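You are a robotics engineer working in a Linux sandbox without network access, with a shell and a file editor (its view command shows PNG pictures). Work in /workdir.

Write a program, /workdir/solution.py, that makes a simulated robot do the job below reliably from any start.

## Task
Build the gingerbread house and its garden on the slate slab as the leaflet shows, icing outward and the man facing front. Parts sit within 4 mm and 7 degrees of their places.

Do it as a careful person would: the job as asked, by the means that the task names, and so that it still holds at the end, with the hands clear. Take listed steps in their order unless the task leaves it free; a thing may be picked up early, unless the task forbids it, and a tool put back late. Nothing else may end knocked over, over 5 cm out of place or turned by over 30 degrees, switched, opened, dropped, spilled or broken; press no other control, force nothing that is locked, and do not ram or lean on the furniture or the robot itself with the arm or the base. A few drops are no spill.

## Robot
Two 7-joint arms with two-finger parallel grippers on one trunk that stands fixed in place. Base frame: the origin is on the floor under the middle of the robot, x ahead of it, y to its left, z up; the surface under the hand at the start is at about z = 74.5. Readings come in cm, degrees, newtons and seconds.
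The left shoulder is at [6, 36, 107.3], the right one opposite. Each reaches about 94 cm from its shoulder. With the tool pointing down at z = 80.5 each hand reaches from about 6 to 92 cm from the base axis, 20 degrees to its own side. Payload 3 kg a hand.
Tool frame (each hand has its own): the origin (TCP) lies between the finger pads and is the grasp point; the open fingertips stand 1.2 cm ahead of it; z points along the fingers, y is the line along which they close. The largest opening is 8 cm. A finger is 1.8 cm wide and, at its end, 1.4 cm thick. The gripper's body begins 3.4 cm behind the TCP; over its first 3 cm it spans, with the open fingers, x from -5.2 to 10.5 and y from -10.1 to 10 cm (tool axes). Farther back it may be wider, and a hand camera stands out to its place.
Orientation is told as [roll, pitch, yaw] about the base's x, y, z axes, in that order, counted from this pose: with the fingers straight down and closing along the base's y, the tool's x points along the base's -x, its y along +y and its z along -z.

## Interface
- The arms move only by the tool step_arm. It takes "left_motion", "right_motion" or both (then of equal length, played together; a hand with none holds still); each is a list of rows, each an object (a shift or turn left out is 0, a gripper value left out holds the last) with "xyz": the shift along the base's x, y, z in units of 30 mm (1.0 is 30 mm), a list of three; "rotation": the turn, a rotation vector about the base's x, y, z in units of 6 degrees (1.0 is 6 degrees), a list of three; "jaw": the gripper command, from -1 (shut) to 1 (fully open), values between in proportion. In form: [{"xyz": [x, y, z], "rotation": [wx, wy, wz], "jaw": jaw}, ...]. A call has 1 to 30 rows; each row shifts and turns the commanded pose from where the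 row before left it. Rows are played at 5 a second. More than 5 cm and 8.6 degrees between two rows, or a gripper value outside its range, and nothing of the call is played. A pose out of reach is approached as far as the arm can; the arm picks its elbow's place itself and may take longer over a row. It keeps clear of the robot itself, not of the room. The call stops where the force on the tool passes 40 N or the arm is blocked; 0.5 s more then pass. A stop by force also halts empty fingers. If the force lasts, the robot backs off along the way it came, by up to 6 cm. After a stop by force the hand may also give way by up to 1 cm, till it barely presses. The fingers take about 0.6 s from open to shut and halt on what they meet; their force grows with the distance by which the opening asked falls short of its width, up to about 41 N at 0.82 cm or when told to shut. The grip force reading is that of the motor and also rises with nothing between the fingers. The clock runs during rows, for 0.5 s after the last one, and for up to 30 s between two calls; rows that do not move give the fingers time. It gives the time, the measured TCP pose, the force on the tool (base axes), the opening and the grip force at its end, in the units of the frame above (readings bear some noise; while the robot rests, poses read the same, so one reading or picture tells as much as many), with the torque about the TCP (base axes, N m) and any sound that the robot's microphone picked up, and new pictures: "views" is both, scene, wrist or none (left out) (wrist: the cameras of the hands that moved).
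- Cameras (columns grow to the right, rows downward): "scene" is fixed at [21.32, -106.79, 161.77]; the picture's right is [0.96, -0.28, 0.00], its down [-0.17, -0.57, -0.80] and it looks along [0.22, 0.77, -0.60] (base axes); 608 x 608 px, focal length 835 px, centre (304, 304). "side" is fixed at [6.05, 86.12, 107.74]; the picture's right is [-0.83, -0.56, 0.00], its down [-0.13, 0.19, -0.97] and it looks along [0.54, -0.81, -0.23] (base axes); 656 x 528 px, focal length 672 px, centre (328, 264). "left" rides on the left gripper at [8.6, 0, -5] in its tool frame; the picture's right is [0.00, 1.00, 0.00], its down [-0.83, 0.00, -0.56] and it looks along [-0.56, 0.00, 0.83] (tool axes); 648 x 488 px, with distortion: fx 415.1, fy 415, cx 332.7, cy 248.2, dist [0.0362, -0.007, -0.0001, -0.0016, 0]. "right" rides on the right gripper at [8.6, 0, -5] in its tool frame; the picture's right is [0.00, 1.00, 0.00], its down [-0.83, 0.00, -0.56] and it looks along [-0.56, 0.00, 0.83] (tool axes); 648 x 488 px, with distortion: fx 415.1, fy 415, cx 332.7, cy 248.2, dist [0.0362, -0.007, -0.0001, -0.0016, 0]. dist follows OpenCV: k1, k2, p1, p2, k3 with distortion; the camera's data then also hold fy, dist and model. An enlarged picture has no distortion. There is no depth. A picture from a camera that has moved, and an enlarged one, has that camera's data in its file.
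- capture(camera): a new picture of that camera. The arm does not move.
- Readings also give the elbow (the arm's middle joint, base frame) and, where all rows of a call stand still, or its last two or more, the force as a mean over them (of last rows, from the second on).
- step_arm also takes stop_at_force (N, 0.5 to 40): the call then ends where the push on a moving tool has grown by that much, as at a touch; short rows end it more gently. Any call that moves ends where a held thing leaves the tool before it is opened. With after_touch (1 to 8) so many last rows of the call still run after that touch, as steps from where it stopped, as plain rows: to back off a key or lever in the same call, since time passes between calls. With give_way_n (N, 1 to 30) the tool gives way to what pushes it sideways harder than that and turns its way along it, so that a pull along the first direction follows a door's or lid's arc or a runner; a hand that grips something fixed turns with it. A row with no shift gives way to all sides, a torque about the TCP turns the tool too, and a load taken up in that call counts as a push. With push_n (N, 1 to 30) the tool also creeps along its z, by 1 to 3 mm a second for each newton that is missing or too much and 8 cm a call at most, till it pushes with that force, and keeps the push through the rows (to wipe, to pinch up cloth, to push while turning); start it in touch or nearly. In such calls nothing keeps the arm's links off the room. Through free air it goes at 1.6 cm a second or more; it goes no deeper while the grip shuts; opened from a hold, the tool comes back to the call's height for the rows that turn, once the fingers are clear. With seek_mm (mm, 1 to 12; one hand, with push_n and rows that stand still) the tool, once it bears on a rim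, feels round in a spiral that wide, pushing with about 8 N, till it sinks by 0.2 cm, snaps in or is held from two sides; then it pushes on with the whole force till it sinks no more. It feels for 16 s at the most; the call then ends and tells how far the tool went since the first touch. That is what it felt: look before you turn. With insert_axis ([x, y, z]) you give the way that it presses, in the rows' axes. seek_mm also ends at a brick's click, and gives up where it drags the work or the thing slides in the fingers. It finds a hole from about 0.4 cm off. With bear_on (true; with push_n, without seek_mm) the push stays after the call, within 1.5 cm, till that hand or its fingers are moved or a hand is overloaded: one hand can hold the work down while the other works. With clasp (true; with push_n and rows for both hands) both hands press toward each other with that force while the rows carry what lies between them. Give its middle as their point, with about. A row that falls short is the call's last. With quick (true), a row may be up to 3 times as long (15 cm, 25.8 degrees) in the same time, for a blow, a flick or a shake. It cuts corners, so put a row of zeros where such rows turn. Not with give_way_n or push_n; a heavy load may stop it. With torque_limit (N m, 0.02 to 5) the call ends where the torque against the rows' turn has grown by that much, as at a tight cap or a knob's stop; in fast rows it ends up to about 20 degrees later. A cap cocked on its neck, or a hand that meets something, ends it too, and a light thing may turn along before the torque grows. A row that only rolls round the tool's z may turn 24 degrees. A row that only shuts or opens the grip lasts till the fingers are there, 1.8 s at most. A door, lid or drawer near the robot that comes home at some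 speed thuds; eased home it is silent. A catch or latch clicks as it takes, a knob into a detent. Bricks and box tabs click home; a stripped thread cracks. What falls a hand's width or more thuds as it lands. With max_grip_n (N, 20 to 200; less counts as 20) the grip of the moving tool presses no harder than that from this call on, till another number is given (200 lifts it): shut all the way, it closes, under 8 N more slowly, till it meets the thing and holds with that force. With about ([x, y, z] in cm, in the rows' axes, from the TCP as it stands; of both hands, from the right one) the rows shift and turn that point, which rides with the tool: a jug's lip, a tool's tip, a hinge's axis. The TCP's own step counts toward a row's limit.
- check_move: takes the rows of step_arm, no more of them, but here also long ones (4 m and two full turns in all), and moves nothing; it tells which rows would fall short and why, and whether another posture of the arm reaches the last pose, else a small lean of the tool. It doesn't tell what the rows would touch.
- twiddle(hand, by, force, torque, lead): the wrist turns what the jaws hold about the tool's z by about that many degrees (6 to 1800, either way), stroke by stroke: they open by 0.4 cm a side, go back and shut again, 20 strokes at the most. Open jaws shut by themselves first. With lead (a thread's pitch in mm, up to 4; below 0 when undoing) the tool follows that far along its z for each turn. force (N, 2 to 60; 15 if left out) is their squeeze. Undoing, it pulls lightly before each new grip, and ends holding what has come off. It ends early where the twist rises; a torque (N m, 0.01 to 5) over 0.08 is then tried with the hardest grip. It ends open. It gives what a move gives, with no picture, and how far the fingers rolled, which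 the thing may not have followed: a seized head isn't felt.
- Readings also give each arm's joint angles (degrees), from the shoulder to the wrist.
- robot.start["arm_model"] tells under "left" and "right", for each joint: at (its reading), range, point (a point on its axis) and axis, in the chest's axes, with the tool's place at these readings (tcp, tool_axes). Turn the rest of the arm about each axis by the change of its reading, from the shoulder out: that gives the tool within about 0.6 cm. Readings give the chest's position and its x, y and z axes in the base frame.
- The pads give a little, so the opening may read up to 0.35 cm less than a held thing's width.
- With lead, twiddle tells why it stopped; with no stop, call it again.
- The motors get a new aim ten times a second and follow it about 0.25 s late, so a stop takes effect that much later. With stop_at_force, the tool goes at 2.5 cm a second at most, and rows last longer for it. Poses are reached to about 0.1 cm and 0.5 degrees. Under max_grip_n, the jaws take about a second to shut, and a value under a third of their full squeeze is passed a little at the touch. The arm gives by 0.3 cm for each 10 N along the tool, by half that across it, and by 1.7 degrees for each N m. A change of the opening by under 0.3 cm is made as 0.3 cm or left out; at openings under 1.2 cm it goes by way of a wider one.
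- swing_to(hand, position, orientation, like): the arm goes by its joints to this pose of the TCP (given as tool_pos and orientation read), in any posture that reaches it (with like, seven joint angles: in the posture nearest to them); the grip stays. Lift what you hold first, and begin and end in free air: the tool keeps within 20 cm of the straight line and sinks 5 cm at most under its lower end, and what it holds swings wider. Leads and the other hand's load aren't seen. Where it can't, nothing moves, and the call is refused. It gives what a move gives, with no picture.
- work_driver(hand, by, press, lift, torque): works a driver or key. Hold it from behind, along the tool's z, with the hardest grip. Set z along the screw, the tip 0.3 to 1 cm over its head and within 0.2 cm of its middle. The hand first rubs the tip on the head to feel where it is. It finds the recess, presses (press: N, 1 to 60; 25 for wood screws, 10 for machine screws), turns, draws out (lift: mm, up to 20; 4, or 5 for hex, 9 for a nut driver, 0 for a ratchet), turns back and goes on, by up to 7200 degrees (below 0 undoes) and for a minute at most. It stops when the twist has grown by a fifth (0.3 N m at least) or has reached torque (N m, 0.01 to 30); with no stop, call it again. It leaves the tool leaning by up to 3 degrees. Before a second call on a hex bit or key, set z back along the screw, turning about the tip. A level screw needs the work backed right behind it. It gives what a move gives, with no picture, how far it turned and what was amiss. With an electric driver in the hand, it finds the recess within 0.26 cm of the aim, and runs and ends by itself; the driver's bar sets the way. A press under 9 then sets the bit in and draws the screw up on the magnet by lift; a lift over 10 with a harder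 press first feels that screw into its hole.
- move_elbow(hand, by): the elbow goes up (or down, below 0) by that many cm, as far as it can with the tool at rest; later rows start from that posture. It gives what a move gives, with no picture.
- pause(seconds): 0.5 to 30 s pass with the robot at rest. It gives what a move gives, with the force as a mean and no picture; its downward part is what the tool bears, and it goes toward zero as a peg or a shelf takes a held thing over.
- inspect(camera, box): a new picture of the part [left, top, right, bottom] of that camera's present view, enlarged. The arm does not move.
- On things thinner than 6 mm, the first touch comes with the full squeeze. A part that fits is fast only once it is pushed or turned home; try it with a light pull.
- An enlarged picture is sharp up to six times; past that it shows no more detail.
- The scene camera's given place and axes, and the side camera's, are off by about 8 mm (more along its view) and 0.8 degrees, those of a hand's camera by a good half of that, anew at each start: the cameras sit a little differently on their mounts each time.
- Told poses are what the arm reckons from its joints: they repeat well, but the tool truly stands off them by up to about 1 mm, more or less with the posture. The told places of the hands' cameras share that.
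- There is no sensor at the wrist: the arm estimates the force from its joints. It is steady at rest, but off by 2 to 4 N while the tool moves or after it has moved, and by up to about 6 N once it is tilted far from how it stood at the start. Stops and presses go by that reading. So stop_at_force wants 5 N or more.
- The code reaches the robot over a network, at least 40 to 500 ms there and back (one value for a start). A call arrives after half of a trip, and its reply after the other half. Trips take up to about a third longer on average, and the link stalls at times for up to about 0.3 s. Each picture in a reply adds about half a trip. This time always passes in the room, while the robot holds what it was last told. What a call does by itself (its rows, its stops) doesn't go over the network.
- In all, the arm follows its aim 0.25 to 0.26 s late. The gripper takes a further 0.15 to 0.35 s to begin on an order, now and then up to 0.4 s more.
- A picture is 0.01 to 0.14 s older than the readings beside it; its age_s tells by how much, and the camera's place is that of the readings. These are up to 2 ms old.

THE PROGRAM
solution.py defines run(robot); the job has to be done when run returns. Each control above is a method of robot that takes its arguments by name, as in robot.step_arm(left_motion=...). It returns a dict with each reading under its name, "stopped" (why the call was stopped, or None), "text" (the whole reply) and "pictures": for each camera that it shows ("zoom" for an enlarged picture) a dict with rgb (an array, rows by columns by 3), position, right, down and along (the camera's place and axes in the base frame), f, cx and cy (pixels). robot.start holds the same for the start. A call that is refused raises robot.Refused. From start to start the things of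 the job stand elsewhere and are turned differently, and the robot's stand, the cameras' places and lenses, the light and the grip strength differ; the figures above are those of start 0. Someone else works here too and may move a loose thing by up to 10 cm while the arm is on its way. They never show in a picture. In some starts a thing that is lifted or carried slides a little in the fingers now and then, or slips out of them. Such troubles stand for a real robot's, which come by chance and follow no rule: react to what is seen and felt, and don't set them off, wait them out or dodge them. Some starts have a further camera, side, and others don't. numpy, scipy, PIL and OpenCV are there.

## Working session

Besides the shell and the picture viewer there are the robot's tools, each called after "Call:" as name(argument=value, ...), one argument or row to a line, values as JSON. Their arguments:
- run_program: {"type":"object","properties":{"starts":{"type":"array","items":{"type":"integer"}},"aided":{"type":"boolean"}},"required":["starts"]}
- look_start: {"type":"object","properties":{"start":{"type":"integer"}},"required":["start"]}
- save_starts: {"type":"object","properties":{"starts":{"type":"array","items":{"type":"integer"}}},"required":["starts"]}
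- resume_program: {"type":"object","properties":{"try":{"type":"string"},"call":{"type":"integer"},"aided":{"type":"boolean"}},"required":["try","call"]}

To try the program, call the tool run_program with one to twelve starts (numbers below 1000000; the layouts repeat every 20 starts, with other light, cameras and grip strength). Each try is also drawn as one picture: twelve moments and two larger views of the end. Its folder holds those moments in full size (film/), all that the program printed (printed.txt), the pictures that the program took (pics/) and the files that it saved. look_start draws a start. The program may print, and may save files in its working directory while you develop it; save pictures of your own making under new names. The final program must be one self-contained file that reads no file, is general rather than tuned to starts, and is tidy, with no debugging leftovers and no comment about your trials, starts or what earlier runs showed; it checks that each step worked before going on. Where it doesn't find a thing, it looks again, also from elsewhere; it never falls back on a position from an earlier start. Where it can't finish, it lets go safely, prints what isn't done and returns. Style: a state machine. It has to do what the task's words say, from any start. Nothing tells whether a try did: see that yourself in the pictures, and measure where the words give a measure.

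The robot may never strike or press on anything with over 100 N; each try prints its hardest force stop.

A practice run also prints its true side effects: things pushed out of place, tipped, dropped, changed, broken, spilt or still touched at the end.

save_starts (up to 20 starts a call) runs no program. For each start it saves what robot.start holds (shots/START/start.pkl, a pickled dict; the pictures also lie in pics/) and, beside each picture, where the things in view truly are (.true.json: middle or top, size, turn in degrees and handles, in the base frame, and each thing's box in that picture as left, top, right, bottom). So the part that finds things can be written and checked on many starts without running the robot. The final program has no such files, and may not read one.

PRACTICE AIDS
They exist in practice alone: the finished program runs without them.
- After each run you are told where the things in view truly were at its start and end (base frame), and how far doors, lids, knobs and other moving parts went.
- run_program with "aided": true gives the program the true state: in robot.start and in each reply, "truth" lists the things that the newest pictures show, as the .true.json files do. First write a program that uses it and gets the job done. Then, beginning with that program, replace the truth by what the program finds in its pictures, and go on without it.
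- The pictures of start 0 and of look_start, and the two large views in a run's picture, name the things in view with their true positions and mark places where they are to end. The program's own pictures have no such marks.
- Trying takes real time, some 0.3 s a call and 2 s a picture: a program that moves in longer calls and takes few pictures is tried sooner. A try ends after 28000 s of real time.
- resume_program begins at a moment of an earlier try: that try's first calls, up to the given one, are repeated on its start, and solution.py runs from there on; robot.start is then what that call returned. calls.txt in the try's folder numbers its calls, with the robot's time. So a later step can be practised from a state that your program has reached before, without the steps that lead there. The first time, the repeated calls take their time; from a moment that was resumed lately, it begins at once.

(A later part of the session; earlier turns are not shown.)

```bash
cd /workdir && cat src/e_find.py src/f_plan.py
```

```text
# ---------------------------------------------------------------- finding things

CONVINCING, CLEAR = 0.35, 0.5
STICK_REST_HEIGHT = 1.3
SQUEEZE = np.diag([1, 0.973, 1, 1])  # A held part is a little narrower along the line of the grip.


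@dataclass
class Sighting:
    """A thing as fitted to pictures: how well they agree, from 0 to 1, and how much of it they show."""
    thing: Thing
    agreement: float
    seen: float

    @property
    def merit(self):
        return self.agreement * min(1.0, self.seen / 25)

    @property
    def confirmed(self):
        return self.merit > CONVINCING

    @property
    def refuted(self):
        return self.seen > 15 and self.agreement < 0.8 * CONVINCING


def blockers_for(thing, others):
    """The solids of the other things that are near enough to hide the thing."""
    return [solid for other in others if other is not thing
            and np.linalg.norm(other.middle - thing.middle) < 22 + other.shape.radius for solid in other.solids()]


def colour_agreement(thing, views, blockers):
    """How well the pictures have the thing's colours where it would show them and not around it."""
    shape, hits = thing.shape, defaultdict(list)
    for view in views:
        hidden = view.cover(view.hands + [(solid, pose) for solid, pose in blockers if solid.colour == shape.colour]
                            + thing.solids())
        halo = apply(thing.pose, shape.halo)
        halo = halo[view.contains(view.project(halo)) & ~view.lookup(hidden, halo)]
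        hits["halo"] += list(1 - view.lookup(view.colours[shape.colour], halo))
        for colour, spots in shape.spots.items():
            points, normals = apply(thing.pose, spots[:, 0]), spots[:, 1] @ thing.pose[:3, :3].T
            sight = unit(view.eye - points)
            chosen = few(np.flatnonzero((sight * normals).sum(1) > 0.2), 80)
            chosen = chosen[view.shows((points + 0.25 * sight)[chosen], blockers + thing.solids(), 0.0)]
            image = view.colours[colour]
            image = image if colour == "bare" else cv2.dilate(image, disc(0.1 * view.scale))
            hits[colour] += list(view.lookup(image, points[chosen]))
    weights = [min(len(found), 16) * (0.3 if colour == "red" else 1) for colour, found in hits.items()]
    rates = [np.log(0.15 + 0.85 * np.mean(found)) if found else 0 for found in hits.values()]
    return np.exp(np.average(rates, weights=weights)) if hits[shape.colour] else 0.0


def refine(thing, views, things, spread):
    """Fits a thing to the pictures. The spread tells how far off it may be, along and about the base's axes."""
    blockers = blockers_for(thing, things)
    result = fit(thing.shape, thing.pose, views, spread, blockers, shift(*thing.middle))
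    return sighting_of(thing.at(result.change @ thing.pose), result, views, blockers)


def sighting_of(thing, result, views, blockers):
    return Sighting(thing, result.support * colour_agreement(thing, views, blockers), result.seen)


def refine_held(part, views, things, hand):
    """Fits a part that may have slid or turned in the fingers, trying the smaller slides first."""
    blockers, sightings = blockers_for(part, things), []
    wide = (0.9, 0.2, 0.9, 4, 10, 4)
    starts = [(0, 0, (0.4, 0.12, 0.4, 1, 4, 1)), (0, 0, wide)]
    starts += [(slide, angle, wide) for slide in (0.3, 1.5) for angle in (0, 20, -20, 40, -40, 65, -65)]
    for slide, angle, spread in starts:
        in_hand = shift(z=slide) @ turn("y", angle) @ inverse(hand) @ part.pose
        result = fit(part.shape, hand @ SQUEEZE @ in_hand, views, spread, blockers, hand)
        sightings.append(sighting_of(part.at(result.change @ hand @ in_hand), result, views, blockers))
        best = max(sightings, key=lambda sighting: sighting.merit)
        if best.merit > (CLEAR if len(sightings) < 2 else CONVINCING):
            break
    return best


def level_slab(pose):
    """The slab's pose as it lies on the table."""
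    return shift(*pose[:2, 3], TABLE_HEIGHT + SLAB_THICKNESS) @ turn("z", heading(pose[:3, 0]))


def calibrate_cameras(arms, slab, views):
    """Finds the slab's exact place, and each camera's mount and colour cast, from (arm, view) pairs of the slab."""
    top = slab.shape.spots["grey"]
    top = apply(slab.pose, top[top[:, 1, 2] > 0.9, 0])
    for arm in arms:
        tints = [view.lookup(view.tint, top[view.shows(top, [])]) for owner, view in views if owner is arm]
        if len(tints) < 3:
            raise Trouble(f"the {arm.side} camera has too few views of the slab")
        arm.cast = np.median(np.concatenate(tints), axis=0)
    records = [(arms.index(arm), view, view.pose @ inverse(arm.mount)) for arm, view in views]
    for arm, view in views:
        view.cast = arm.cast

    def misses(values, seen):
        pose, mounts = shift(*values[:2], slab.pose[2, 3]) @ turn("z", values[2]), values[3:].reshape(2, 6)
        return np.concatenate([mounts.ravel() / 0.6] + [
            difference(pose, told @ twist(mounts[index]) @ relative) / (0.06, 0.06, 0.06, 0.25, 0.25, 0.1)
            for index, told, relative in seen])

    values = np.r_[slab.pose[:2, 3], heading(slab.pose[:3, 0]), np.zeros(12)]
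    for spread in ((0.7, 0.7, 0.6, 0.8, 0.8, 1.2), (0.4, 0.4, 0.4, 0.8, 0.8, 0.8)):
        sightings = [refine(slab, [view], [], spread) for _, view, _ in records]
        seen = [(index, told, inverse(view.pose) @ sighting.thing.pose)
                for (index, view, told), sighting in zip(records, sightings) if sighting.confirmed]
        solution = least_squares(misses, values, args=(seen,), loss="soft_l1")
        values = solution.x
        slab.pose = shift(*values[:2], slab.pose[2, 3]) @ turn("z", values[2])
        for index, view, told in records:
            arms[index].mount = twist(values[3:].reshape(2, 6)[index])
            view.pose = told @ arms[index].mount
    if len(seen) < len(records) - 2 or np.abs(solution.fun).max() > 10:
        raise Trouble("the pictures of the slab don't agree")


class Evidence:
    """What the colours of some pictures say for or against a kind of thing, where no known thing is."""

    def __init__(self, kind, views, known):
        self.kind, self.shape, self.views, self.maps = kind, SHAPES[kind], views, []
        main = self.shape.colour
        for view in views:
            covered = view.cover([s for t in known if t.kind != "slab" for s in t.solids()])
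            blind = view.cover(view.hands + [s for t in known if t.shape.colour == main or t.kind == "leaflet"
                                             for s in t.solids()])
            blind[[0, -1]] = blind[:, [0, -1]] = True
            if main == "white":
                blind |= covered
            maps = {}
            for colour in self.shape.spots:
                image = cv2.dilate(view.colours[colour], disc(view.scale * (0.1 if colour in (main, "bare") else 0.3)))
                image = image - (0.9 if colour == "bare" else 0.4)
                maps[colour] = np.where(blind | (covered & (image < 0)), 0, image)
            self.maps.append(maps)

    def admits(self, points, slack):
        """Which of the points may lie on the thing."""
        votes = np.array([view.lookup(cv2.dilate(maps[self.shape.colour], disc(slack * view.scale)), points)
                          for view, maps in zip(self.views, self.maps)])
        return (votes.max(0) > 0.3) & (votes.min(0) > -0.1)

    def scores(self, turns, middles):
        """How well the thing fits with these rotation matrices and places of its middle."""
        shape, total = self.shape, np.zeros(len(middles))
        turns = np.broadcast_to(turns, (len(middles), 3, 3)).transpose(0, 2, 1).astype(np.float32)
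        for view, maps in zip(self.views, self.maps):
            inside = view.contains(view.project(middles), -40)
            own, places = turns[inside], middles[inside, None]
            sight = own @ unit(view.eye - middles[inside])[..., None]
            total[inside] -= 1.5 * view.lookup(maps[shape.colour], (few(shape.halo, 24) - shape.middle) @ own + places).mean(1)
            for colour, spots in shape.spots.items():
                weight, spots = (3.0, few(spots, 50)) if colour == shape.colour else (2.5 / len(maps), few(spots, 16))
                facing = (spots[:, 1] @ sight)[..., 0] > 0.15
                hits = view.lookup(maps[colour], (spots[:, 0] - shape.middle) @ own + places)
                total[inside] += weight * (hits * facing).sum(1) / (facing.sum(1) + 1)
        return total

    def best(self, turns, middles, scores, count):
        """The best poses that differ from each other."""
        poses = []
        while len(poses) < count and len(scores) and scores.max() > 0.8:
            i = scores.argmax()
            poses.append(frame(*turns[i].T, middles[i]) @ shift(*-self.shape.middle))
            alike = (turns * turns[i]).sum((1, 2)) > 1 + 2 * np.cos(np.radians(25))
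            scores = np.where(alike & (np.linalg.norm(middles - middles[i], axis=1) < 1.5), 0, scores)
        return poses


def laid_out(evidence):
    """Likely poses of a thing that stands or lies as it was laid out, each with its spread."""
    kind, shape = evidence.kind, evidence.shape
    foot = SLAB_THICKNESS if kind == "slab" else BOARD_THICKNESS + STICK_REST_HEIGHT * (kind == "stick")
    pitch, step = (1.0, 6) if kind == "slab" else (0.6, 9)
    cells = np.mgrid[15:90:pitch, -75:75:pitch, 0:1].reshape(3, -1).T + (TABLE_HEIGHT + foot) * UP
    cells = cells[evidence.admits(cells + np.median(shape.spots[shape.colour][:, 0, 2]) * UP, 0.6)]
    middles = few(cells, 2500) + shape.middle[2] * UP
    turns = np.array([turn("z", angle)[:3, :3] for angle in range(0, 360, step)])
    scores = np.concatenate([evidence.scores(rotation, middles) for rotation in turns])
    poses = evidence.best(np.repeat(turns, len(middles), 0), np.tile(middles, (len(turns), 1)), scores, 8)
    lean = {"roof": 4.0, "slab": 1.0}.get(kind, 0.5)
    return [(pose, (0.5, 0.5, 0.3, lean, lean, 4)) for pose in poses]


def tumbled(evidence):
    """Likely poses of a part that may lie in any way, found by trying many and improving the best."""
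    shape, random = evidence.shape, np.random.default_rng(0)
    cells = np.mgrid[15:90:0.8, -75:75:0.8, TABLE_HEIGHT + 0.5:TABLE_HEIGHT + 15:0.8].reshape(3, -1).T
    cells = cells[evidence.admits(cells, 0.2)]
    if not len(cells):
        return []

    def rated(turns, middles):
        matrices = turns.as_matrix()
        lowest = (matrices[:, 2] @ (shape.solids[0].corners - shape.middle).T).min(1) + middles[:, 2]
        return evidence.scores(matrices, middles) - 2 * np.maximum(TABLE_HEIGHT - lowest, 0)

    count, climbers, trials = 12000, 150, 8
    half_turns = Rotation.from_rotvec(np.r_[180 * np.eye(3), np.zeros((15, 3))], degrees=True)
    flat = (Rotation.from_rotvec(random.uniform(0, 360, (count // 2, 1)) * UP, degrees=True)
            * Rotation.from_rotvec(random.choice([0, 90, 180, 270], (count // 2, 1)) * (1, 0, 0), degrees=True))
    turns = Rotation.concatenate([flat, Rotation.from_quat(random.normal(size=(count // 2, 4)))])
    middles = random.choice(cells, count) - turns.apply(0.7 * (random.choice(shape.skin, count) - shape.middle))
    scores = rated(turns, middles)
    chosen = np.argsort(-scores)[:climbers]
    for size in np.geomspace(1.0, 0.15, 20):
        parents = np.repeat(chosen, trials)
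        steps = size * random.normal(size=(len(parents), 6)) * (random.random((len(parents), 6)) < 0.6)
        flips = random.integers(len(half_turns), size=len(parents))
        steps[::trials], flips[::trials] = 0, len(half_turns) - 1
        turns = turns[parents] * Rotation.from_rotvec(20 * steps[:, 3:], degrees=True) * half_turns[flips]
        middles = middles[parents] + steps[:, :3]
        scores = rated(turns, middles)
        chosen = scores.reshape(-1, trials).argmax(1) + np.arange(0, len(scores), trials)
    poses = evidence.best(turns[chosen].as_matrix(), middles[chosen], scores[chosen], 10)
    return [(pose, (0.4, 0.4, 0.4, 5, 5, 5)) for pose in poses]


def depths(thing, other):
    """How far points of the thing's skin lie inside the other thing."""
    return -other.shape.distance(apply(inverse(other.pose) @ thing.pose, thing.shape.skin))


def identify(kinds, guesses, views, known):
    """Those of the wanted things that the pictures show, apart from the known ones; the clearest first."""
    found, kinds = [], list(kinds)
    while kinds and views:
        others, count = known + found, len(found)
        sightings = [refine(Thing(kind, pose), views, others, spread)
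                     for kind in sorted(set(kinds)) for pose, spread in guesses(Evidence(kind, views, others))]
        for sighting in sorted(sightings, key=lambda sighting: -sighting.merit):
            thing = sighting.thing
            if (sighting.confirmed and thing.kind in kinds
                    and all((depths(thing, other) > 0).mean() < 0.15 for other in known + found)):
                found.append(thing)
                kinds.remove(thing.kind)
        if len(found) == count:
            break
    return found


# ---------------------------------------------------------------- planning

PICK_TILT, PLACE_TILT = 60.0, 50.0
STAND_OFF = 13.0
BOARD_CLEARANCE = TABLE_HEIGHT + 1.8

# Grips across a plate's edges: the middle (x, z), the closing line's angle from x, and the width.
EDGE_GRIPS = {"wall": [(x, 3.0, 90, 6.0) for x in (-5.55, -2.5, 0, 2.5, 5.55)],
              "door gable": [(side * 3.8, 2.4, 0, 4.8) for side in (-1, 1)] + [(0, 7.8, 90, 6.8)]
              + [(side * 5.85, 3.52, 90, 7.05) for side in (-1, 1)],
              "plain gable": [(side * 5.85, 3.52, 90, 7.05) for side in (-1, 1)],
              "short tree": [(0, 3.0, 90, 6.0), (0, 0.5, 0, 5.6), (0, 2.7, 0, 4.6), (0, 4.6, 0, 3.6)],
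              "tall tree": [(0, 0.5, 0, 5.6), (0, 2.7, 0, 4.6), (0, 4.6, 0, 3.6)],
              "man": [(0, 3.95, 0, 4.88), (0, 5.5, 0, 2.2), (0, 0.25, 0, 3.8)],
              "fence": [(0, 1.3, 0, 6.4), (0, 2.0, 0, 6.4)] + [(x, 1.7, 90, 3.4) for x in (-0.8, 0.8)]}
# Ways to set the pads on a grip's middle, with a cost: deep, by their tips, by their corners, and a little aslant.
EDGE_HOLDS = [(turn("x", roll) @ shift(aside, 0, -back), cost + abs(roll) / 8) for roll in (0, -7, 7)
              for aside, back, cost in ((0, 0, 0), (0, 0.35, 0.15), (0, 0.65, 0.6), (0, 0.95, 1.2), (0, 1.05, 2.0),
                                        (0.5, 0.92, 1.7), (-0.5, 0.92, 1.7), (0.5, 1.04, 2.4), (-0.5, 1.04, 2.4))]
KNOB_HOLDS = [(shift(z=-back), cost) for back, cost in ((0.6, 0), (0.85, 0.3), (1.1, 0.9))]


def skins(things):
    return np.concatenate([apply(thing.pose, thing.shape.skin) for thing in things] + [np.zeros((0, 3))])


def opening_for(width, play):
    return round(min(width + play, FULL_OPENING), 1)


@dataclass(eq=False)
class Grip:
    """The tool's pose in a part's frame, the width between the pads, and how poor a hold it is."""
    kind: str
    pose: np.ndarray
< truncated lines 284-297 >
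...."""
    body = SHAPES[kind].solids[0]
    if kind == "stick":
        for y in (0, -3, 3):
            yield shift(y=y) @ turn("z", 90), 1.0, abs(y) / 2, [(shift(z=-0.8), 0)]
        return
    pad = np.mgrid[-0.8:0.81:0.2, -0.8:0.81:0.2].reshape(2, -1).T
    for point in np.mgrid[-5.6:5.7:0.8, -6.6:11:0.6].reshape(2, -1).T:
        depth = -outline_distance(body.outline, np.r_[[point], pad + point])
        if (depth > 0).mean() > 0.35 and depth[0] < 2.1:
            cost = 2 * (depth <= 0).mean() + abs(point[0]) / 4 + 0.5 * max(0, 1.8 - depth[0]) + 2 * (kind == "roof")
            centre = body.pose @ shift(*point, (body.low + body.high) / 2) @ inverse(FACING)
            yield centre, THICKNESS, cost, [(shift(z=-0.25), 0)]
    for x, z, angle, width in EDGE_GRIPS.get(kind, []):
        yield shift(x, 0, z) @ turn("y", angle) @ turn("z", 90), width, 1.8 + abs(x) / 4, EDGE_HOLDS
    if kind == "roof":
        for y in (0, -3.5, 3.5):
            yield shift(0, y, THICKNESS / 2) @ turn("z", 90), 7.2, 1.8 + abs(y) / 4, EDGE_HOLDS
        for angle in (0, 90):
            yield shift(z=THICKNESS + 0.8) @ turn("z", angle), 1.7, 0, KNOB_HOLDS


@lru_cache(maxsize=None)
def grips(kind):
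    """All grips that keep the hand's body off the part itself."""
    shape, found = SHAPES[kind], []
    points = np.r_[shape.solids[0].corners, few(shape.skin, 100)]
    rounds = np.array([turn("y", angle) @ turn("z", flip) @ FINGERS_DOWN
                       for angle in range(0, 360, 15) for flip in (0, 180)])
    for centre, width, cost, holds in grip_centres(kind):
        for hold, extra in holds:
            poses = centre @ rounds @ hold
            found += [Grip(kind, pose, width, cost + extra + 2.5 * (0.4 - spare))
                      for pose, spare in zip(poses, room(HAND_BODY, poses, points, 0.4)) if spare > 0.25]
    return found


def equivalents(kind, pose):
    """The poses in which a part looks the same."""
    if kind == "stick":
        return [pose @ turn("z", flip) @ turn("y", roll) for flip in (0, 180) for roll in range(0, 360, 15)]
    return [pose, pose @ turn("z", 180)] if kind in ("roof", "short tree", "tall tree", "fence") else [pose]


def slant(tools, limit):
    """A cost for how far the tool is from pointing down; infinite beyond the limit."""
    tilts = np.degrees(np.arccos(np.clip(-tools[..., 2, 2], -1, 1)))
    return np.where(tilts < limit, tilts ** 2 / 2500, np.inf)


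def crowding(tool, opening, points, floor, slack=0.0):
    """A cost for how little room the hand has at this pose and on its way there; infinite for none."""
    way_in = np.array([tool @ shift(z=-back) for back in (0.0, 1.5, APPROACH)])
    body = min(lowest(HAND_BODY, tool) - BOARD_CLEARANCE + 0.8, room(HAND_BODY, way_in, points, 1.2).min())
    if body + slack < 0.3:
        return np.inf
    fingers = min(lowest(finger_solids(opening), tool) - floor, room(finger_solids(opening), way_in, points, 0.4).min())
    return 2.5 * (1.2 - body) + 3 * (0.4 - fingers) if fingers + slack > 0.07 else np.inf


def strain(arm, tool, rise):
    """A cost for how near the arm is to its limits at this pose and above it; infinite out of reach."""
    cost = 0.0
    for pose in (tool, moved(tool @ shift(z=-APPROACH), rise * UP)):
        joints = arm.chain.solve(pose)
        if joints is None:
            return np.inf
        spare = min(arm.chain.spare(joints), joints[3] - 30)
        cost = max(cost, (18 - spare) / 12, (15 - abs(joints[5])) * abs(joints[4]) / 400)
    return cost


def arm_gap(arm, joints, other, other_joints):
    (a, a_radii), (b, b_radii) = arm.chain.spheres(joints), other.chain.spheres(other_joints)
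    return (np.linalg.norm(a[:, None] - b, axis=2) - a_radii[:, None] - b_radii).min()


@dataclass
class Plan:
    """A hand and its grip; where the part goes to, and how far above that it is let go."""
    cost: float = np.inf
    arm: Arm = None
    grip: Grip = None
    goal: np.ndarray = None
    drop: float = 0.0

    def __bool__(self):
        return bool(self.cost < np.inf)

    def plus(self, cost):
        return replace(self, cost=self.cost + cost)


def cheapest(plans):
    return min(plans, key=lambda plan: plan.cost, default=Plan())


class Planner:
    """Chooses hands and grips for one part among the other things, and avoids grips that have failed."""

    def __init__(self, arms, part, target, rise, others, failures):
        self.arms, self.part, self.rise, self.others = arms, part, rise, others
        self.goals = equivalents(part.kind, target)
        self.around = skins(others)
        self.at_part, self.at_target = (self.around[np.linalg.norm(self.around - pose[:3, 3], axis=1) < 30]
                                        for pose in (part.pose, target))
        self.grips = grips(part.kind)
        self.poses = np.array([grip.pose for grip in self.grips])
        self.costs = np.array([grip.cost for grip in self.grips])
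        for failure in failures:
            self.costs += 1.5 * (np.abs(self.poses - failure.pose) < (0.3, 0.3, 0.3, 0.9)).all((1, 2))
        self.pick_slants = slant(part.pose @ self.poses, PICK_TILT)
        self.place_slants = np.min([slant(goal @ self.poses, PLACE_TILT) for goal in self.goals], axis=0)
        self.floor = min(lowest(part.shape.solids, part.pose), BOARD_CLEARANCE)
        self.fitting, self.setting = lru_cache(None)(self.fitting), lru_cache(None)(self.setting)

    def taking(self, index):
        """A plan for each hand that can take the part where it lies with the grip of this number."""
        grip = self.grips[index]
        tool = self.part.pose @ grip.pose
        cost = crowding(tool, opening_for(grip.width, GRASP_PLAY), self.at_part, self.floor)
        if cost == np.inf or not grip.fits:
            return []
        cost += self.costs[index] + self.pick_slants[index]
        plans = [Plan(cost + strain(arm, tool, 3) + np.linalg.norm(tool[:3, 3] - arm.chain.shoulder) / 60, arm, grip)
                 for arm in self.arms]
        return list(filter(None, plans))

    def fitting(self, grip, slack=0.0):
        """Plans for how a hand with this grip has room at the part's place."""
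        opening, slants = opening_for(grip.width, RELEASE_PLAY), slant(np.array(self.goals) @ grip.pose, PLACE_TILT + 40 * slack)
        plans = [cheapest(Plan(slants[i] + 2.5 * drop + crowding(moved(self.goals[i] @ grip.pose, drop * UP), opening, self.at_target, 0, slack),
                               None, grip, self.goals[i], drop) for drop in (0.05, 0.35))
                 for i in np.argsort(slants)[:6] if slants[i] < np.inf]
        return list(filter(None, plans))

    def setting(self, arm, grip, slack=0.0):
        """The best way for this hand and grip to set the part in its place."""
        return cheapest(replace(plan, arm=arm).plus(strain(arm, plan.goal @ grip.pose, self.rise))
                        for plan in self.fitting(grip, slack))

    def transfer(self):
        """The best plan by which one hand takes the part and sets it in."""
        best, bounds = Plan(), self.costs + self.pick_slants + self.place_slants
        for index in np.argsort(bounds):
            if bounds[index] + 0.6 >= best.cost:
                break
            best = cheapest([best] + [self.setting(plan.arm, plan.grip).plus(plan.cost) for plan in self.taking(index)])
        return best

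    def fetch(self, to_hand_over):
        """The best plan to take the part, such that the other hand can take it over if that is asked."""
        plans = [plan for index in np.flatnonzero(self.pick_slants < np.inf) for plan in self.taking(index)]
        plans = sorted(plans, key=lambda plan: plan.cost)[:60]
        return next((plan for plan in plans if not to_hand_over or self.handover(plan.arm, plan.grip)), Plan())

    def handover(self, giver, held, meeting=None):
        """The best plan for the other hand to take the part over; its goal is where the hands meet."""
        taker = next(arm for arm in self.arms if arm is not giver)
        skin = few(hand_skin(opening_for(held.width, RELEASE_PLAY)), 700)
        skin = np.concatenate([apply(held.pose @ shift(z=-back), skin) for back in (0, 5)])
        options, bounds = [], self.costs + self.place_slants
        apart = self.poses[:, :3, 2] @ held.pose[:3, 2] < 0.4
        for index in (i for i in np.argsort(bounds) if apart[i] and bounds[i] < np.inf):
            grip = self.grips[index]
            way_in = np.array([grip.pose @ shift(z=-back) for back in (0, 4, 8)])
            if len(options) < 40 and self.fitting(grip, 0.0) and grip.fits:
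                spare = room(HAND_BODY + finger_solids(opening_for(grip.width, GRASP_PLAY)), way_in, skin, 2.0).min()
                if spare > 0.6 and self.setting(taker, grip):
                    options.append(self.setting(taker, grip).plus(self.costs[index] + 2 - spare))
        for plan in sorted(options, key=lambda plan: plan.cost)[:12]:
            for pose in self.meetings(giver, held, plan.grip) if meeting is None else [meeting]:
                if self.can_meet(pose, (giver, held), (taker, plan.grip)):
                    return replace(plan, goal=pose)
        return Plan()

    def meetings(self, giver, held, grip):
        """Poses of the part in which both hands come slantwise from above, each from its own side."""
        a, b = held.pose[:3, 2], grip.pose[:3, 2]
        up, across = -unit(a + b), unit(b - a) * giver.chain.outward
        level = inverse(frame(np.cross(across, up), across, up, self.part.shape.middle))
        middle = self.goals[0][:3, 3]
        for height, ahead, aside, yaw in product((11, 17, 24), (0, 8), (0, -14, 14), (0, -35, 35, -70, 70)):
            yield shift(middle[0] + ahead, aside, TABLE_HEIGHT + height) @ turn("z", yaw) @ level

    def can_meet(self, pose, *hands):
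        """Whether both hands reach the part there, with room around them and between the arms."""
        postures = []
        for arm, grip in hands:
            tools = np.array([pose @ grip.pose @ shift(z=-back) for back in (0, STAND_OFF)])
            postures.append([arm.chain.solve(tool) for tool in tools])
            if (any(joints is None for joints in postures[-1]) or lowest(HAND_BODY, tools[0]) < BOARD_CLEARANCE + 1.5
                    or room(HAND_BODY + finger_solids(FULL_OPENING), tools, self.around, 2).min() < 2):
                return False
        return (room(self.part.shape.solids, pose, self.around, 2) >= 2
                and all(arm_gap(hands[0][0], postures[0][i], hands[1][0], postures[1][1 - i]) > 3.5 for i in (0, 1)))


def way_out(part, others):
    """The direction in which the part comes free most easily."""
    ways = [UP] + [unit((x, y, 1)) for x, y in arc(0, 0, 1, count=6)]
    around = skins(others)
    spare = [room(part.shape.solids, np.array([moved(part.pose, way * far) for far in (1, 2, 3, 4)]), around, 0.3).sum()
             for way in ways]
    return ways[0 if spare[0] > max(spare) - 1.0 else np.argmax(spare)]


def stations(arm, other, centre, others, directions):
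    """Those of the camera's distances, azimuths and elevations that are within reach and clear."""
    around = skins(others)
    for direction in directions:
        tool = looking(centre, *direction)
        joints = arm.chain.solve(tool)
        if (joints is not None and tool[0, 3] > 18 and arm_gap(arm, joints, other, other.joints) > 5
                and room(HAND_BODY + finger_solids(FULL_OPENING), tool, around, 4) >= 4):
            yield tool, joints


def viewpoints(arm, other, thing, others):
    """Tool poses from which the arm's camera sees the thing well, the best first."""
    spots = np.concatenate([few(spots, 60 if colour == thing.shape.colour else 12)
                            for colour, spots in thing.shape.spots.items() if colour != "bare"])
    points, normals = apply(thing.pose, spots[:, 0]), spots[:, 1] @ thing.pose[:3, :3].T
    blockers, found = other.solids() + blockers_for(thing, others), []
    for tool, joints in stations(arm, other, thing.middle, others + [thing],
                                 product((28, 36), range(0, 360, 20), (25, 40, 55, 75))):
        eye = (tool @ CAMERA_PLACE)[:3, 3]
        sight = unit(eye - points)
        shown = np.clip((sight * normals).sum(1), 0, 0.7)
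        for solid, pose in blockers:
            shown[solid.hides(apply(inverse(pose), points + 0.3 * sight), apply(inverse(pose), eye))] = 0
        effort = np.linalg.norm(eye - thing.middle) / 200 + np.abs(joints - arm.joints).max() / 800
        found.append((shown.mean() * (1 - effort), tool))
    return [tool for _, tool in sorted(found, key=lambda option: -option[0])]


def routes(arm, other, goal, others, floor):
    """Clear ways to the goal, the lowest first: up to one pose, by the joints to another, and down."""
    around = skins(others)
    load = [(HAND_BODY + finger_solids(round(arm.opening, 1)), np.eye(4))]
    load += [(arm.held.shape.solids, arm.in_hand)] if arm.held else []
    least_gap = min(1.5, arm_gap(arm, arm.joints, other, other.joints) - 0.5)

    def clear(tool, joints):
        return (all(lowest(solids, tool @ pose) > floor + 2 and room(solids, tool @ pose, around, 2.5) >= 2.5
                    for solids, pose in load) and arm_gap(arm, joints, other, other.joints) > least_gap)

    def ladder(foot, seed):
        for height in (0, 3, 6, 10, 14, 19, 25):
            tool = moved(foot, height * UP)
            joints = arm.chain.solve(tool, seed)
            if joints is not None and clear(tool, joints):
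                yield height, tool, joints

    final = arm.chain.solve(goal)
    if final is None or arm_gap(arm, final, other, other.joints) < 3:
        return
    for (_, start, first), (_, end, last) in sorted(product(ladder(arm.aim, arm.joints), ladder(goal, None)),
                                                    key=lambda pair: pair[0][0] + pair[1][0]):
        count = int(gap(start, end)[0] / 2 + np.abs(last - first).max() / 10) + 1
        if all(clear(arm.chain.forward(joints)[0], joints) for joints in np.linspace(first, last, count + 2)[1:-1]):
            yield start, end, last


def free_spots(arm, slab, others):
    """Tool poses that have the held part just above the table, beside the slab and clear of all things."""
    around, part = skins(others), arm.held
    load = [(HAND_BODY + finger_solids(FULL_OPENING), np.eye(4)), (part.shape.solids, arm.in_hand)]
    spots = [(x, 16) for x in (0, -12, 12, -24, 24, -36, 36)] + [(x, 0) for x in (-26, 26, -34, 34)]
    for (x, y), yaw in product(spots, (0, 45, -45, 90, -90)):
        tool = shift(*apply(slab.pose, (x, y, 0))) @ turn("z", yaw) @ shift(*-part.middle) @ arm.pose
        tool = moved(tool, UP * (TABLE_HEIGHT - min(lowest(solids, tool @ pose) for solids, pose in load)))
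        if (all(room(solids, tool @ pose, around, 1.5) >= 1.5 for solids, pose in load)
                and arm.chain.solve(tool) is not None):
            yield moved(tool, 3 * UP)
```

```bash
cd /workdir && cat src/g_shop.py
```

```text
# ---------------------------------------------------------------- the table and what is on it

NEAR, ALIGNED = 0.3, 4.5
TALLEST_PART = 13.0


@dataclass(eq=False)
class Step:
    """One part to be set in: its place in the slab's frame, and the height above it at which it first touches."""
    name: str
    kind: str
    place: np.ndarray
    engagement: float = CLIP_HEIGHT


def leaflet_steps():
    steps = [Step(f"{side} wall", "wall", WALL_PLACES[side]) for side in SIDES]
    steps += [Step("door gable", "door gable", shift(y=-2), 6.0),
              Step("plain gable", "plain gable", shift(y=7) @ turn("z", 180), 6.0)]
    steps += [Step(f"{side} roof", "roof", ROOF_PLACES[side]) for side in SIDES]
    steps += [Step("candy stick", "stick", STICK_PLACE)]
    steps += [Step(f"{side} short tree", "short tree", TREE_PLACES[side]) for side in SIDES]
    steps += [Step(f"{side} tall tree", "tall tree", TREE_PLACES[side] @ turn("z", 90), 6.0) for side in SIDES]
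    return steps + [Step("man", "man", MAN_PLACE), Step("fence", "fence", FENCE_PLACE)]


def is_at(part, place, distance=NEAR, angle=ALIGNED):
    """Whether the part is within so many cm and degrees of the place."""
    if part.kind == "stick":
        turned = np.degrees(np.arccos(min(1.0, abs(part.pose[:3, 1] @ place[:3, 1]))))
    else:
        turned = min(gap(part.pose, pose)[1] for pose in equivalents(part.kind, place))
    return turned < angle and np.linalg.norm(part.middle - apply(place, part.shape.middle)) < distance


def rests_on(upper, lower):
    return upper.middle[2] > lower.middle[2] and depths(upper.at(moved(upper.pose, -0.6 * UP)), lower).max() > 0.2


class Workshop:
    """What is known of the things on the table, and how the arms get about among them and look at them."""

    def __init__(self, robot):
        self.robot = robot
        self.arms = [Arm(robot, side) for side in SIDES]
        self.steps = leaflet_steps()
        self.slab, self.fixtures, self.parts = None, [], []

    # ---- what is known

    def things(self, but=None):
        return [thing for thing in [self.slab] + self.fixtures + self.parts if thing and thing is not but]

    def missing(self):
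        """The kinds of the parts whose whereabouts are unknown."""
        return list((Counter(step.kind for step in self.steps) - Counter(part.kind for part in self.parts)).elements())

    def target(self, step):
        return self.slab.pose @ step.place

    def placed(self, step):
        """The part that is in this step's place, or None."""
        return next((part for part in self.parts if part.kind == step.kind and is_at(part, self.target(step))), None)

    def loose(self):
        placed = [self.placed(step) for step in self.steps]
        return [part for part in self.parts if part not in placed]

    @property
    def holder(self):
        return next((arm for arm in self.arms if arm.held), None)

    def other(self, arm):
        return self.arms[arm is self.arms[0]]

    def free_arms(self, point):
        """The arms that hold nothing, the one nearest to the point first."""
        return sorted((arm for arm in self.arms if not arm.held),
                      key=lambda arm: np.linalg.norm(point - arm.chain.shoulder))

    # ---- getting about

    def try_travel(self, arm, goal):
        if np.allclose(arm.aim, goal, atol=0.01):
            return True
        floor = TABLE_HEIGHT + TALLEST_PART if self.missing() else BOARD_CLEARANCE
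        for start, end, joints in islice(routes(arm, self.other(arm), goal, self.things(but=arm.held), floor), 6):
            if not arm.move(start, 2.0):
                raise Trouble(f"the {arm.side} hand was stopped on its way up")
            if arm.swing(end, joints):
                if not arm.move(goal, 1.0, stop_at_force=12):
                    raise Trouble(f"the {arm.side} hand was stopped on its way down")
                return True
        return False

    def park(self, arm):
        return not arm.held and any(self.try_travel(arm, shift(x, y * arm.chain.outward, 110) @ FINGERS_DOWN)
                                    for x, y in ((36, 55), (42, 42), (48, 30)))

    def travel(self, arm, goal):
        """Goes to the pose by a clear way, with the other arm moved aside if need be. False where there is none."""
        return arm.chain.solve(goal) is not None and (
            self.try_travel(arm, goal) or any(self.park(aside) and self.try_travel(arm, goal)
                                              for aside in (self.other(arm), arm)))

    def go(self, arm, goal):
        if not self.travel(arm, goal):
            raise Trouble(f"the {arm.side} arm finds no clear way")

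    # ---- looking

    def photo(self, arm, box=None):
        if box is None:
            picture = self.robot.capture(camera=arm.side)["pictures"][arm.side]
        else:
            picture = self.robot.inspect(camera=arm.side, box=box)["pictures"]["zoom"]
        fingers = [(solid, arm.pose) for solid in finger_solids(round(arm.opening, 2))]
        return View(picture, arm.camera_pose(picture), fingers + self.other(arm).solids(), arm.cast)

    def anchor(self, views):
        """Corrects the common pose of these pictures by the slab in them, and gives the sighting of it."""
        sighting = refine(self.slab, views, self.things(), (0.12, 0.12, 0.12, 0.1, 0.1, 0.15))
        for view in views if sighting.confirmed else []:
            view.pose = self.slab.pose @ inverse(sighting.thing.pose) @ view.pose
        return sighting

    def close_up(self, arm, thing):
        """An enlarged picture of the thing, and the sighting of the slab that goes with it."""
        whole = self.photo(arm)
        pixels = whole.project(apply(thing.pose, thing.shape.skin))
        extent = np.ptp(pixels, axis=0) + 5 * whole.focal / np.linalg.norm(thing.middle - whole.eye)
        size = whole.size * np.clip((extent / whole.size).max(), 0.25, 1.0)
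        corner = np.clip((pixels.min(0) + pixels.max(0) - size) / 2, 0, whole.size - size)
        enlarged = self.photo(arm, [int(value) for value in (*corner, *(corner + size))])
        return enlarged, self.anchor([whole, enlarged])

    def both_views(self, arm, thing):
        """The pictures of a thing at this arm's fingers: its own, and a close one from the other hand."""
        own = self.photo(arm)
        beside, slab = self.close_up(self.other(arm), thing)
        if self.anchor([own]).refuted and slab.refuted:
            raise Trouble("the slab is not where it was")
        return [own, beside]

    def vantages(self, thing):
        """Brings a free hand's camera to one good view of the thing after another, and yields its arm."""
        sights = []
        for arm in self.free_arms(thing.middle):
            other = self.other(arm)
            if np.linalg.norm(other.pose[:2, 3] - thing.middle[:2]) < 25:
                self.park(other)
            for tool in viewpoints(arm, other, thing, self.things(but=thing))[:30]:
                sight = unit((tool @ CAMERA_PLACE)[:3, 3] - thing.middle)
                if len(sights) < 3 and all(sight @ earlier < 0.85 for earlier in sights) and self.travel(arm, tool):
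                    sights.append(sight)
                    yield arm

    def look_around(self, point):
        """Pictures of the table round a point, from up to four sides."""
        views, azimuths = [], [0, 110, -110, 55, -55, 180]
        centre = np.r_[point[:2], TABLE_HEIGHT + 4]
        for arm in self.free_arms(centre):
            if len(views) < 3:
                self.park(self.other(arm))
                for azimuth in list(azimuths):
                    directions = product((40, 33), azimuth + np.array([0, 20, -20]), (55, 67, 45))
                    tools = stations(arm, self.other(arm), centre, self.things(), directions)
                    if len(views) < 4 and any(self.travel(arm, tool) for tool, _ in islice(tools, 4)):
                        views.append(self.photo(arm))
                        azimuths.remove(azimuth)
        return views

    def follow_slab(self, views):
        """Finds the slab anew after it has been moved, and with it all that stands on it."""
        riders = [part for part in self.parts if part not in self.loose()]
        for slab in identify(["slab"], laid_out, views, self.fixtures + self.loose()):
            change = level_slab(slab.pose) @ inverse(self.slab.pose)
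            for thing in [self.slab] + riders:
                thing.pose = change @ thing.pose

    def find_missing(self, views):
        def in_place(evidence):
            return [(self.target(step), (0.3, 0.3, 0.3, 3, 3, 3))
                    for step in self.steps if step.kind == evidence.kind and not self.placed(step)]

        def anyhow(evidence):
            return in_place(evidence) + laid_out(evidence) + tumbled(evidence)

        self.parts[:0] = identify(self.missing(), anyhow, views, self.things())

    def take_stock(self, views):
        """Checks all things against the pictures, and finds again those that are gone from where they were."""
        slabs = [self.anchor([view]) for view in views]
        if sum(slab.refuted for slab in slabs) > sum(slab.confirmed for slab in slabs):
            self.follow_slab(views)
        self.find_missing(views)
        count, held = len(self.parts), [arm.held for arm in self.arms]
        for part in sorted(self.parts, key=lambda part: -part.middle[2]):
            placed = filter(None, map(self.placed, self.steps))
            if part in held or any(rests_on(upper, part) for upper in placed):
                continue
            sighting = refine(part, views, self.things(), (0.3, 0.3, 0.2, 2, 2, 2))
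            if sighting.refuted:
                self.parts.remove(part)
            elif sighting.confirmed and not is_at(sighting.thing, part.pose, 0.25, 3):
                part.pose = sighting.thing.pose
        if len(self.parts) < count:
            self.find_missing(views)
```

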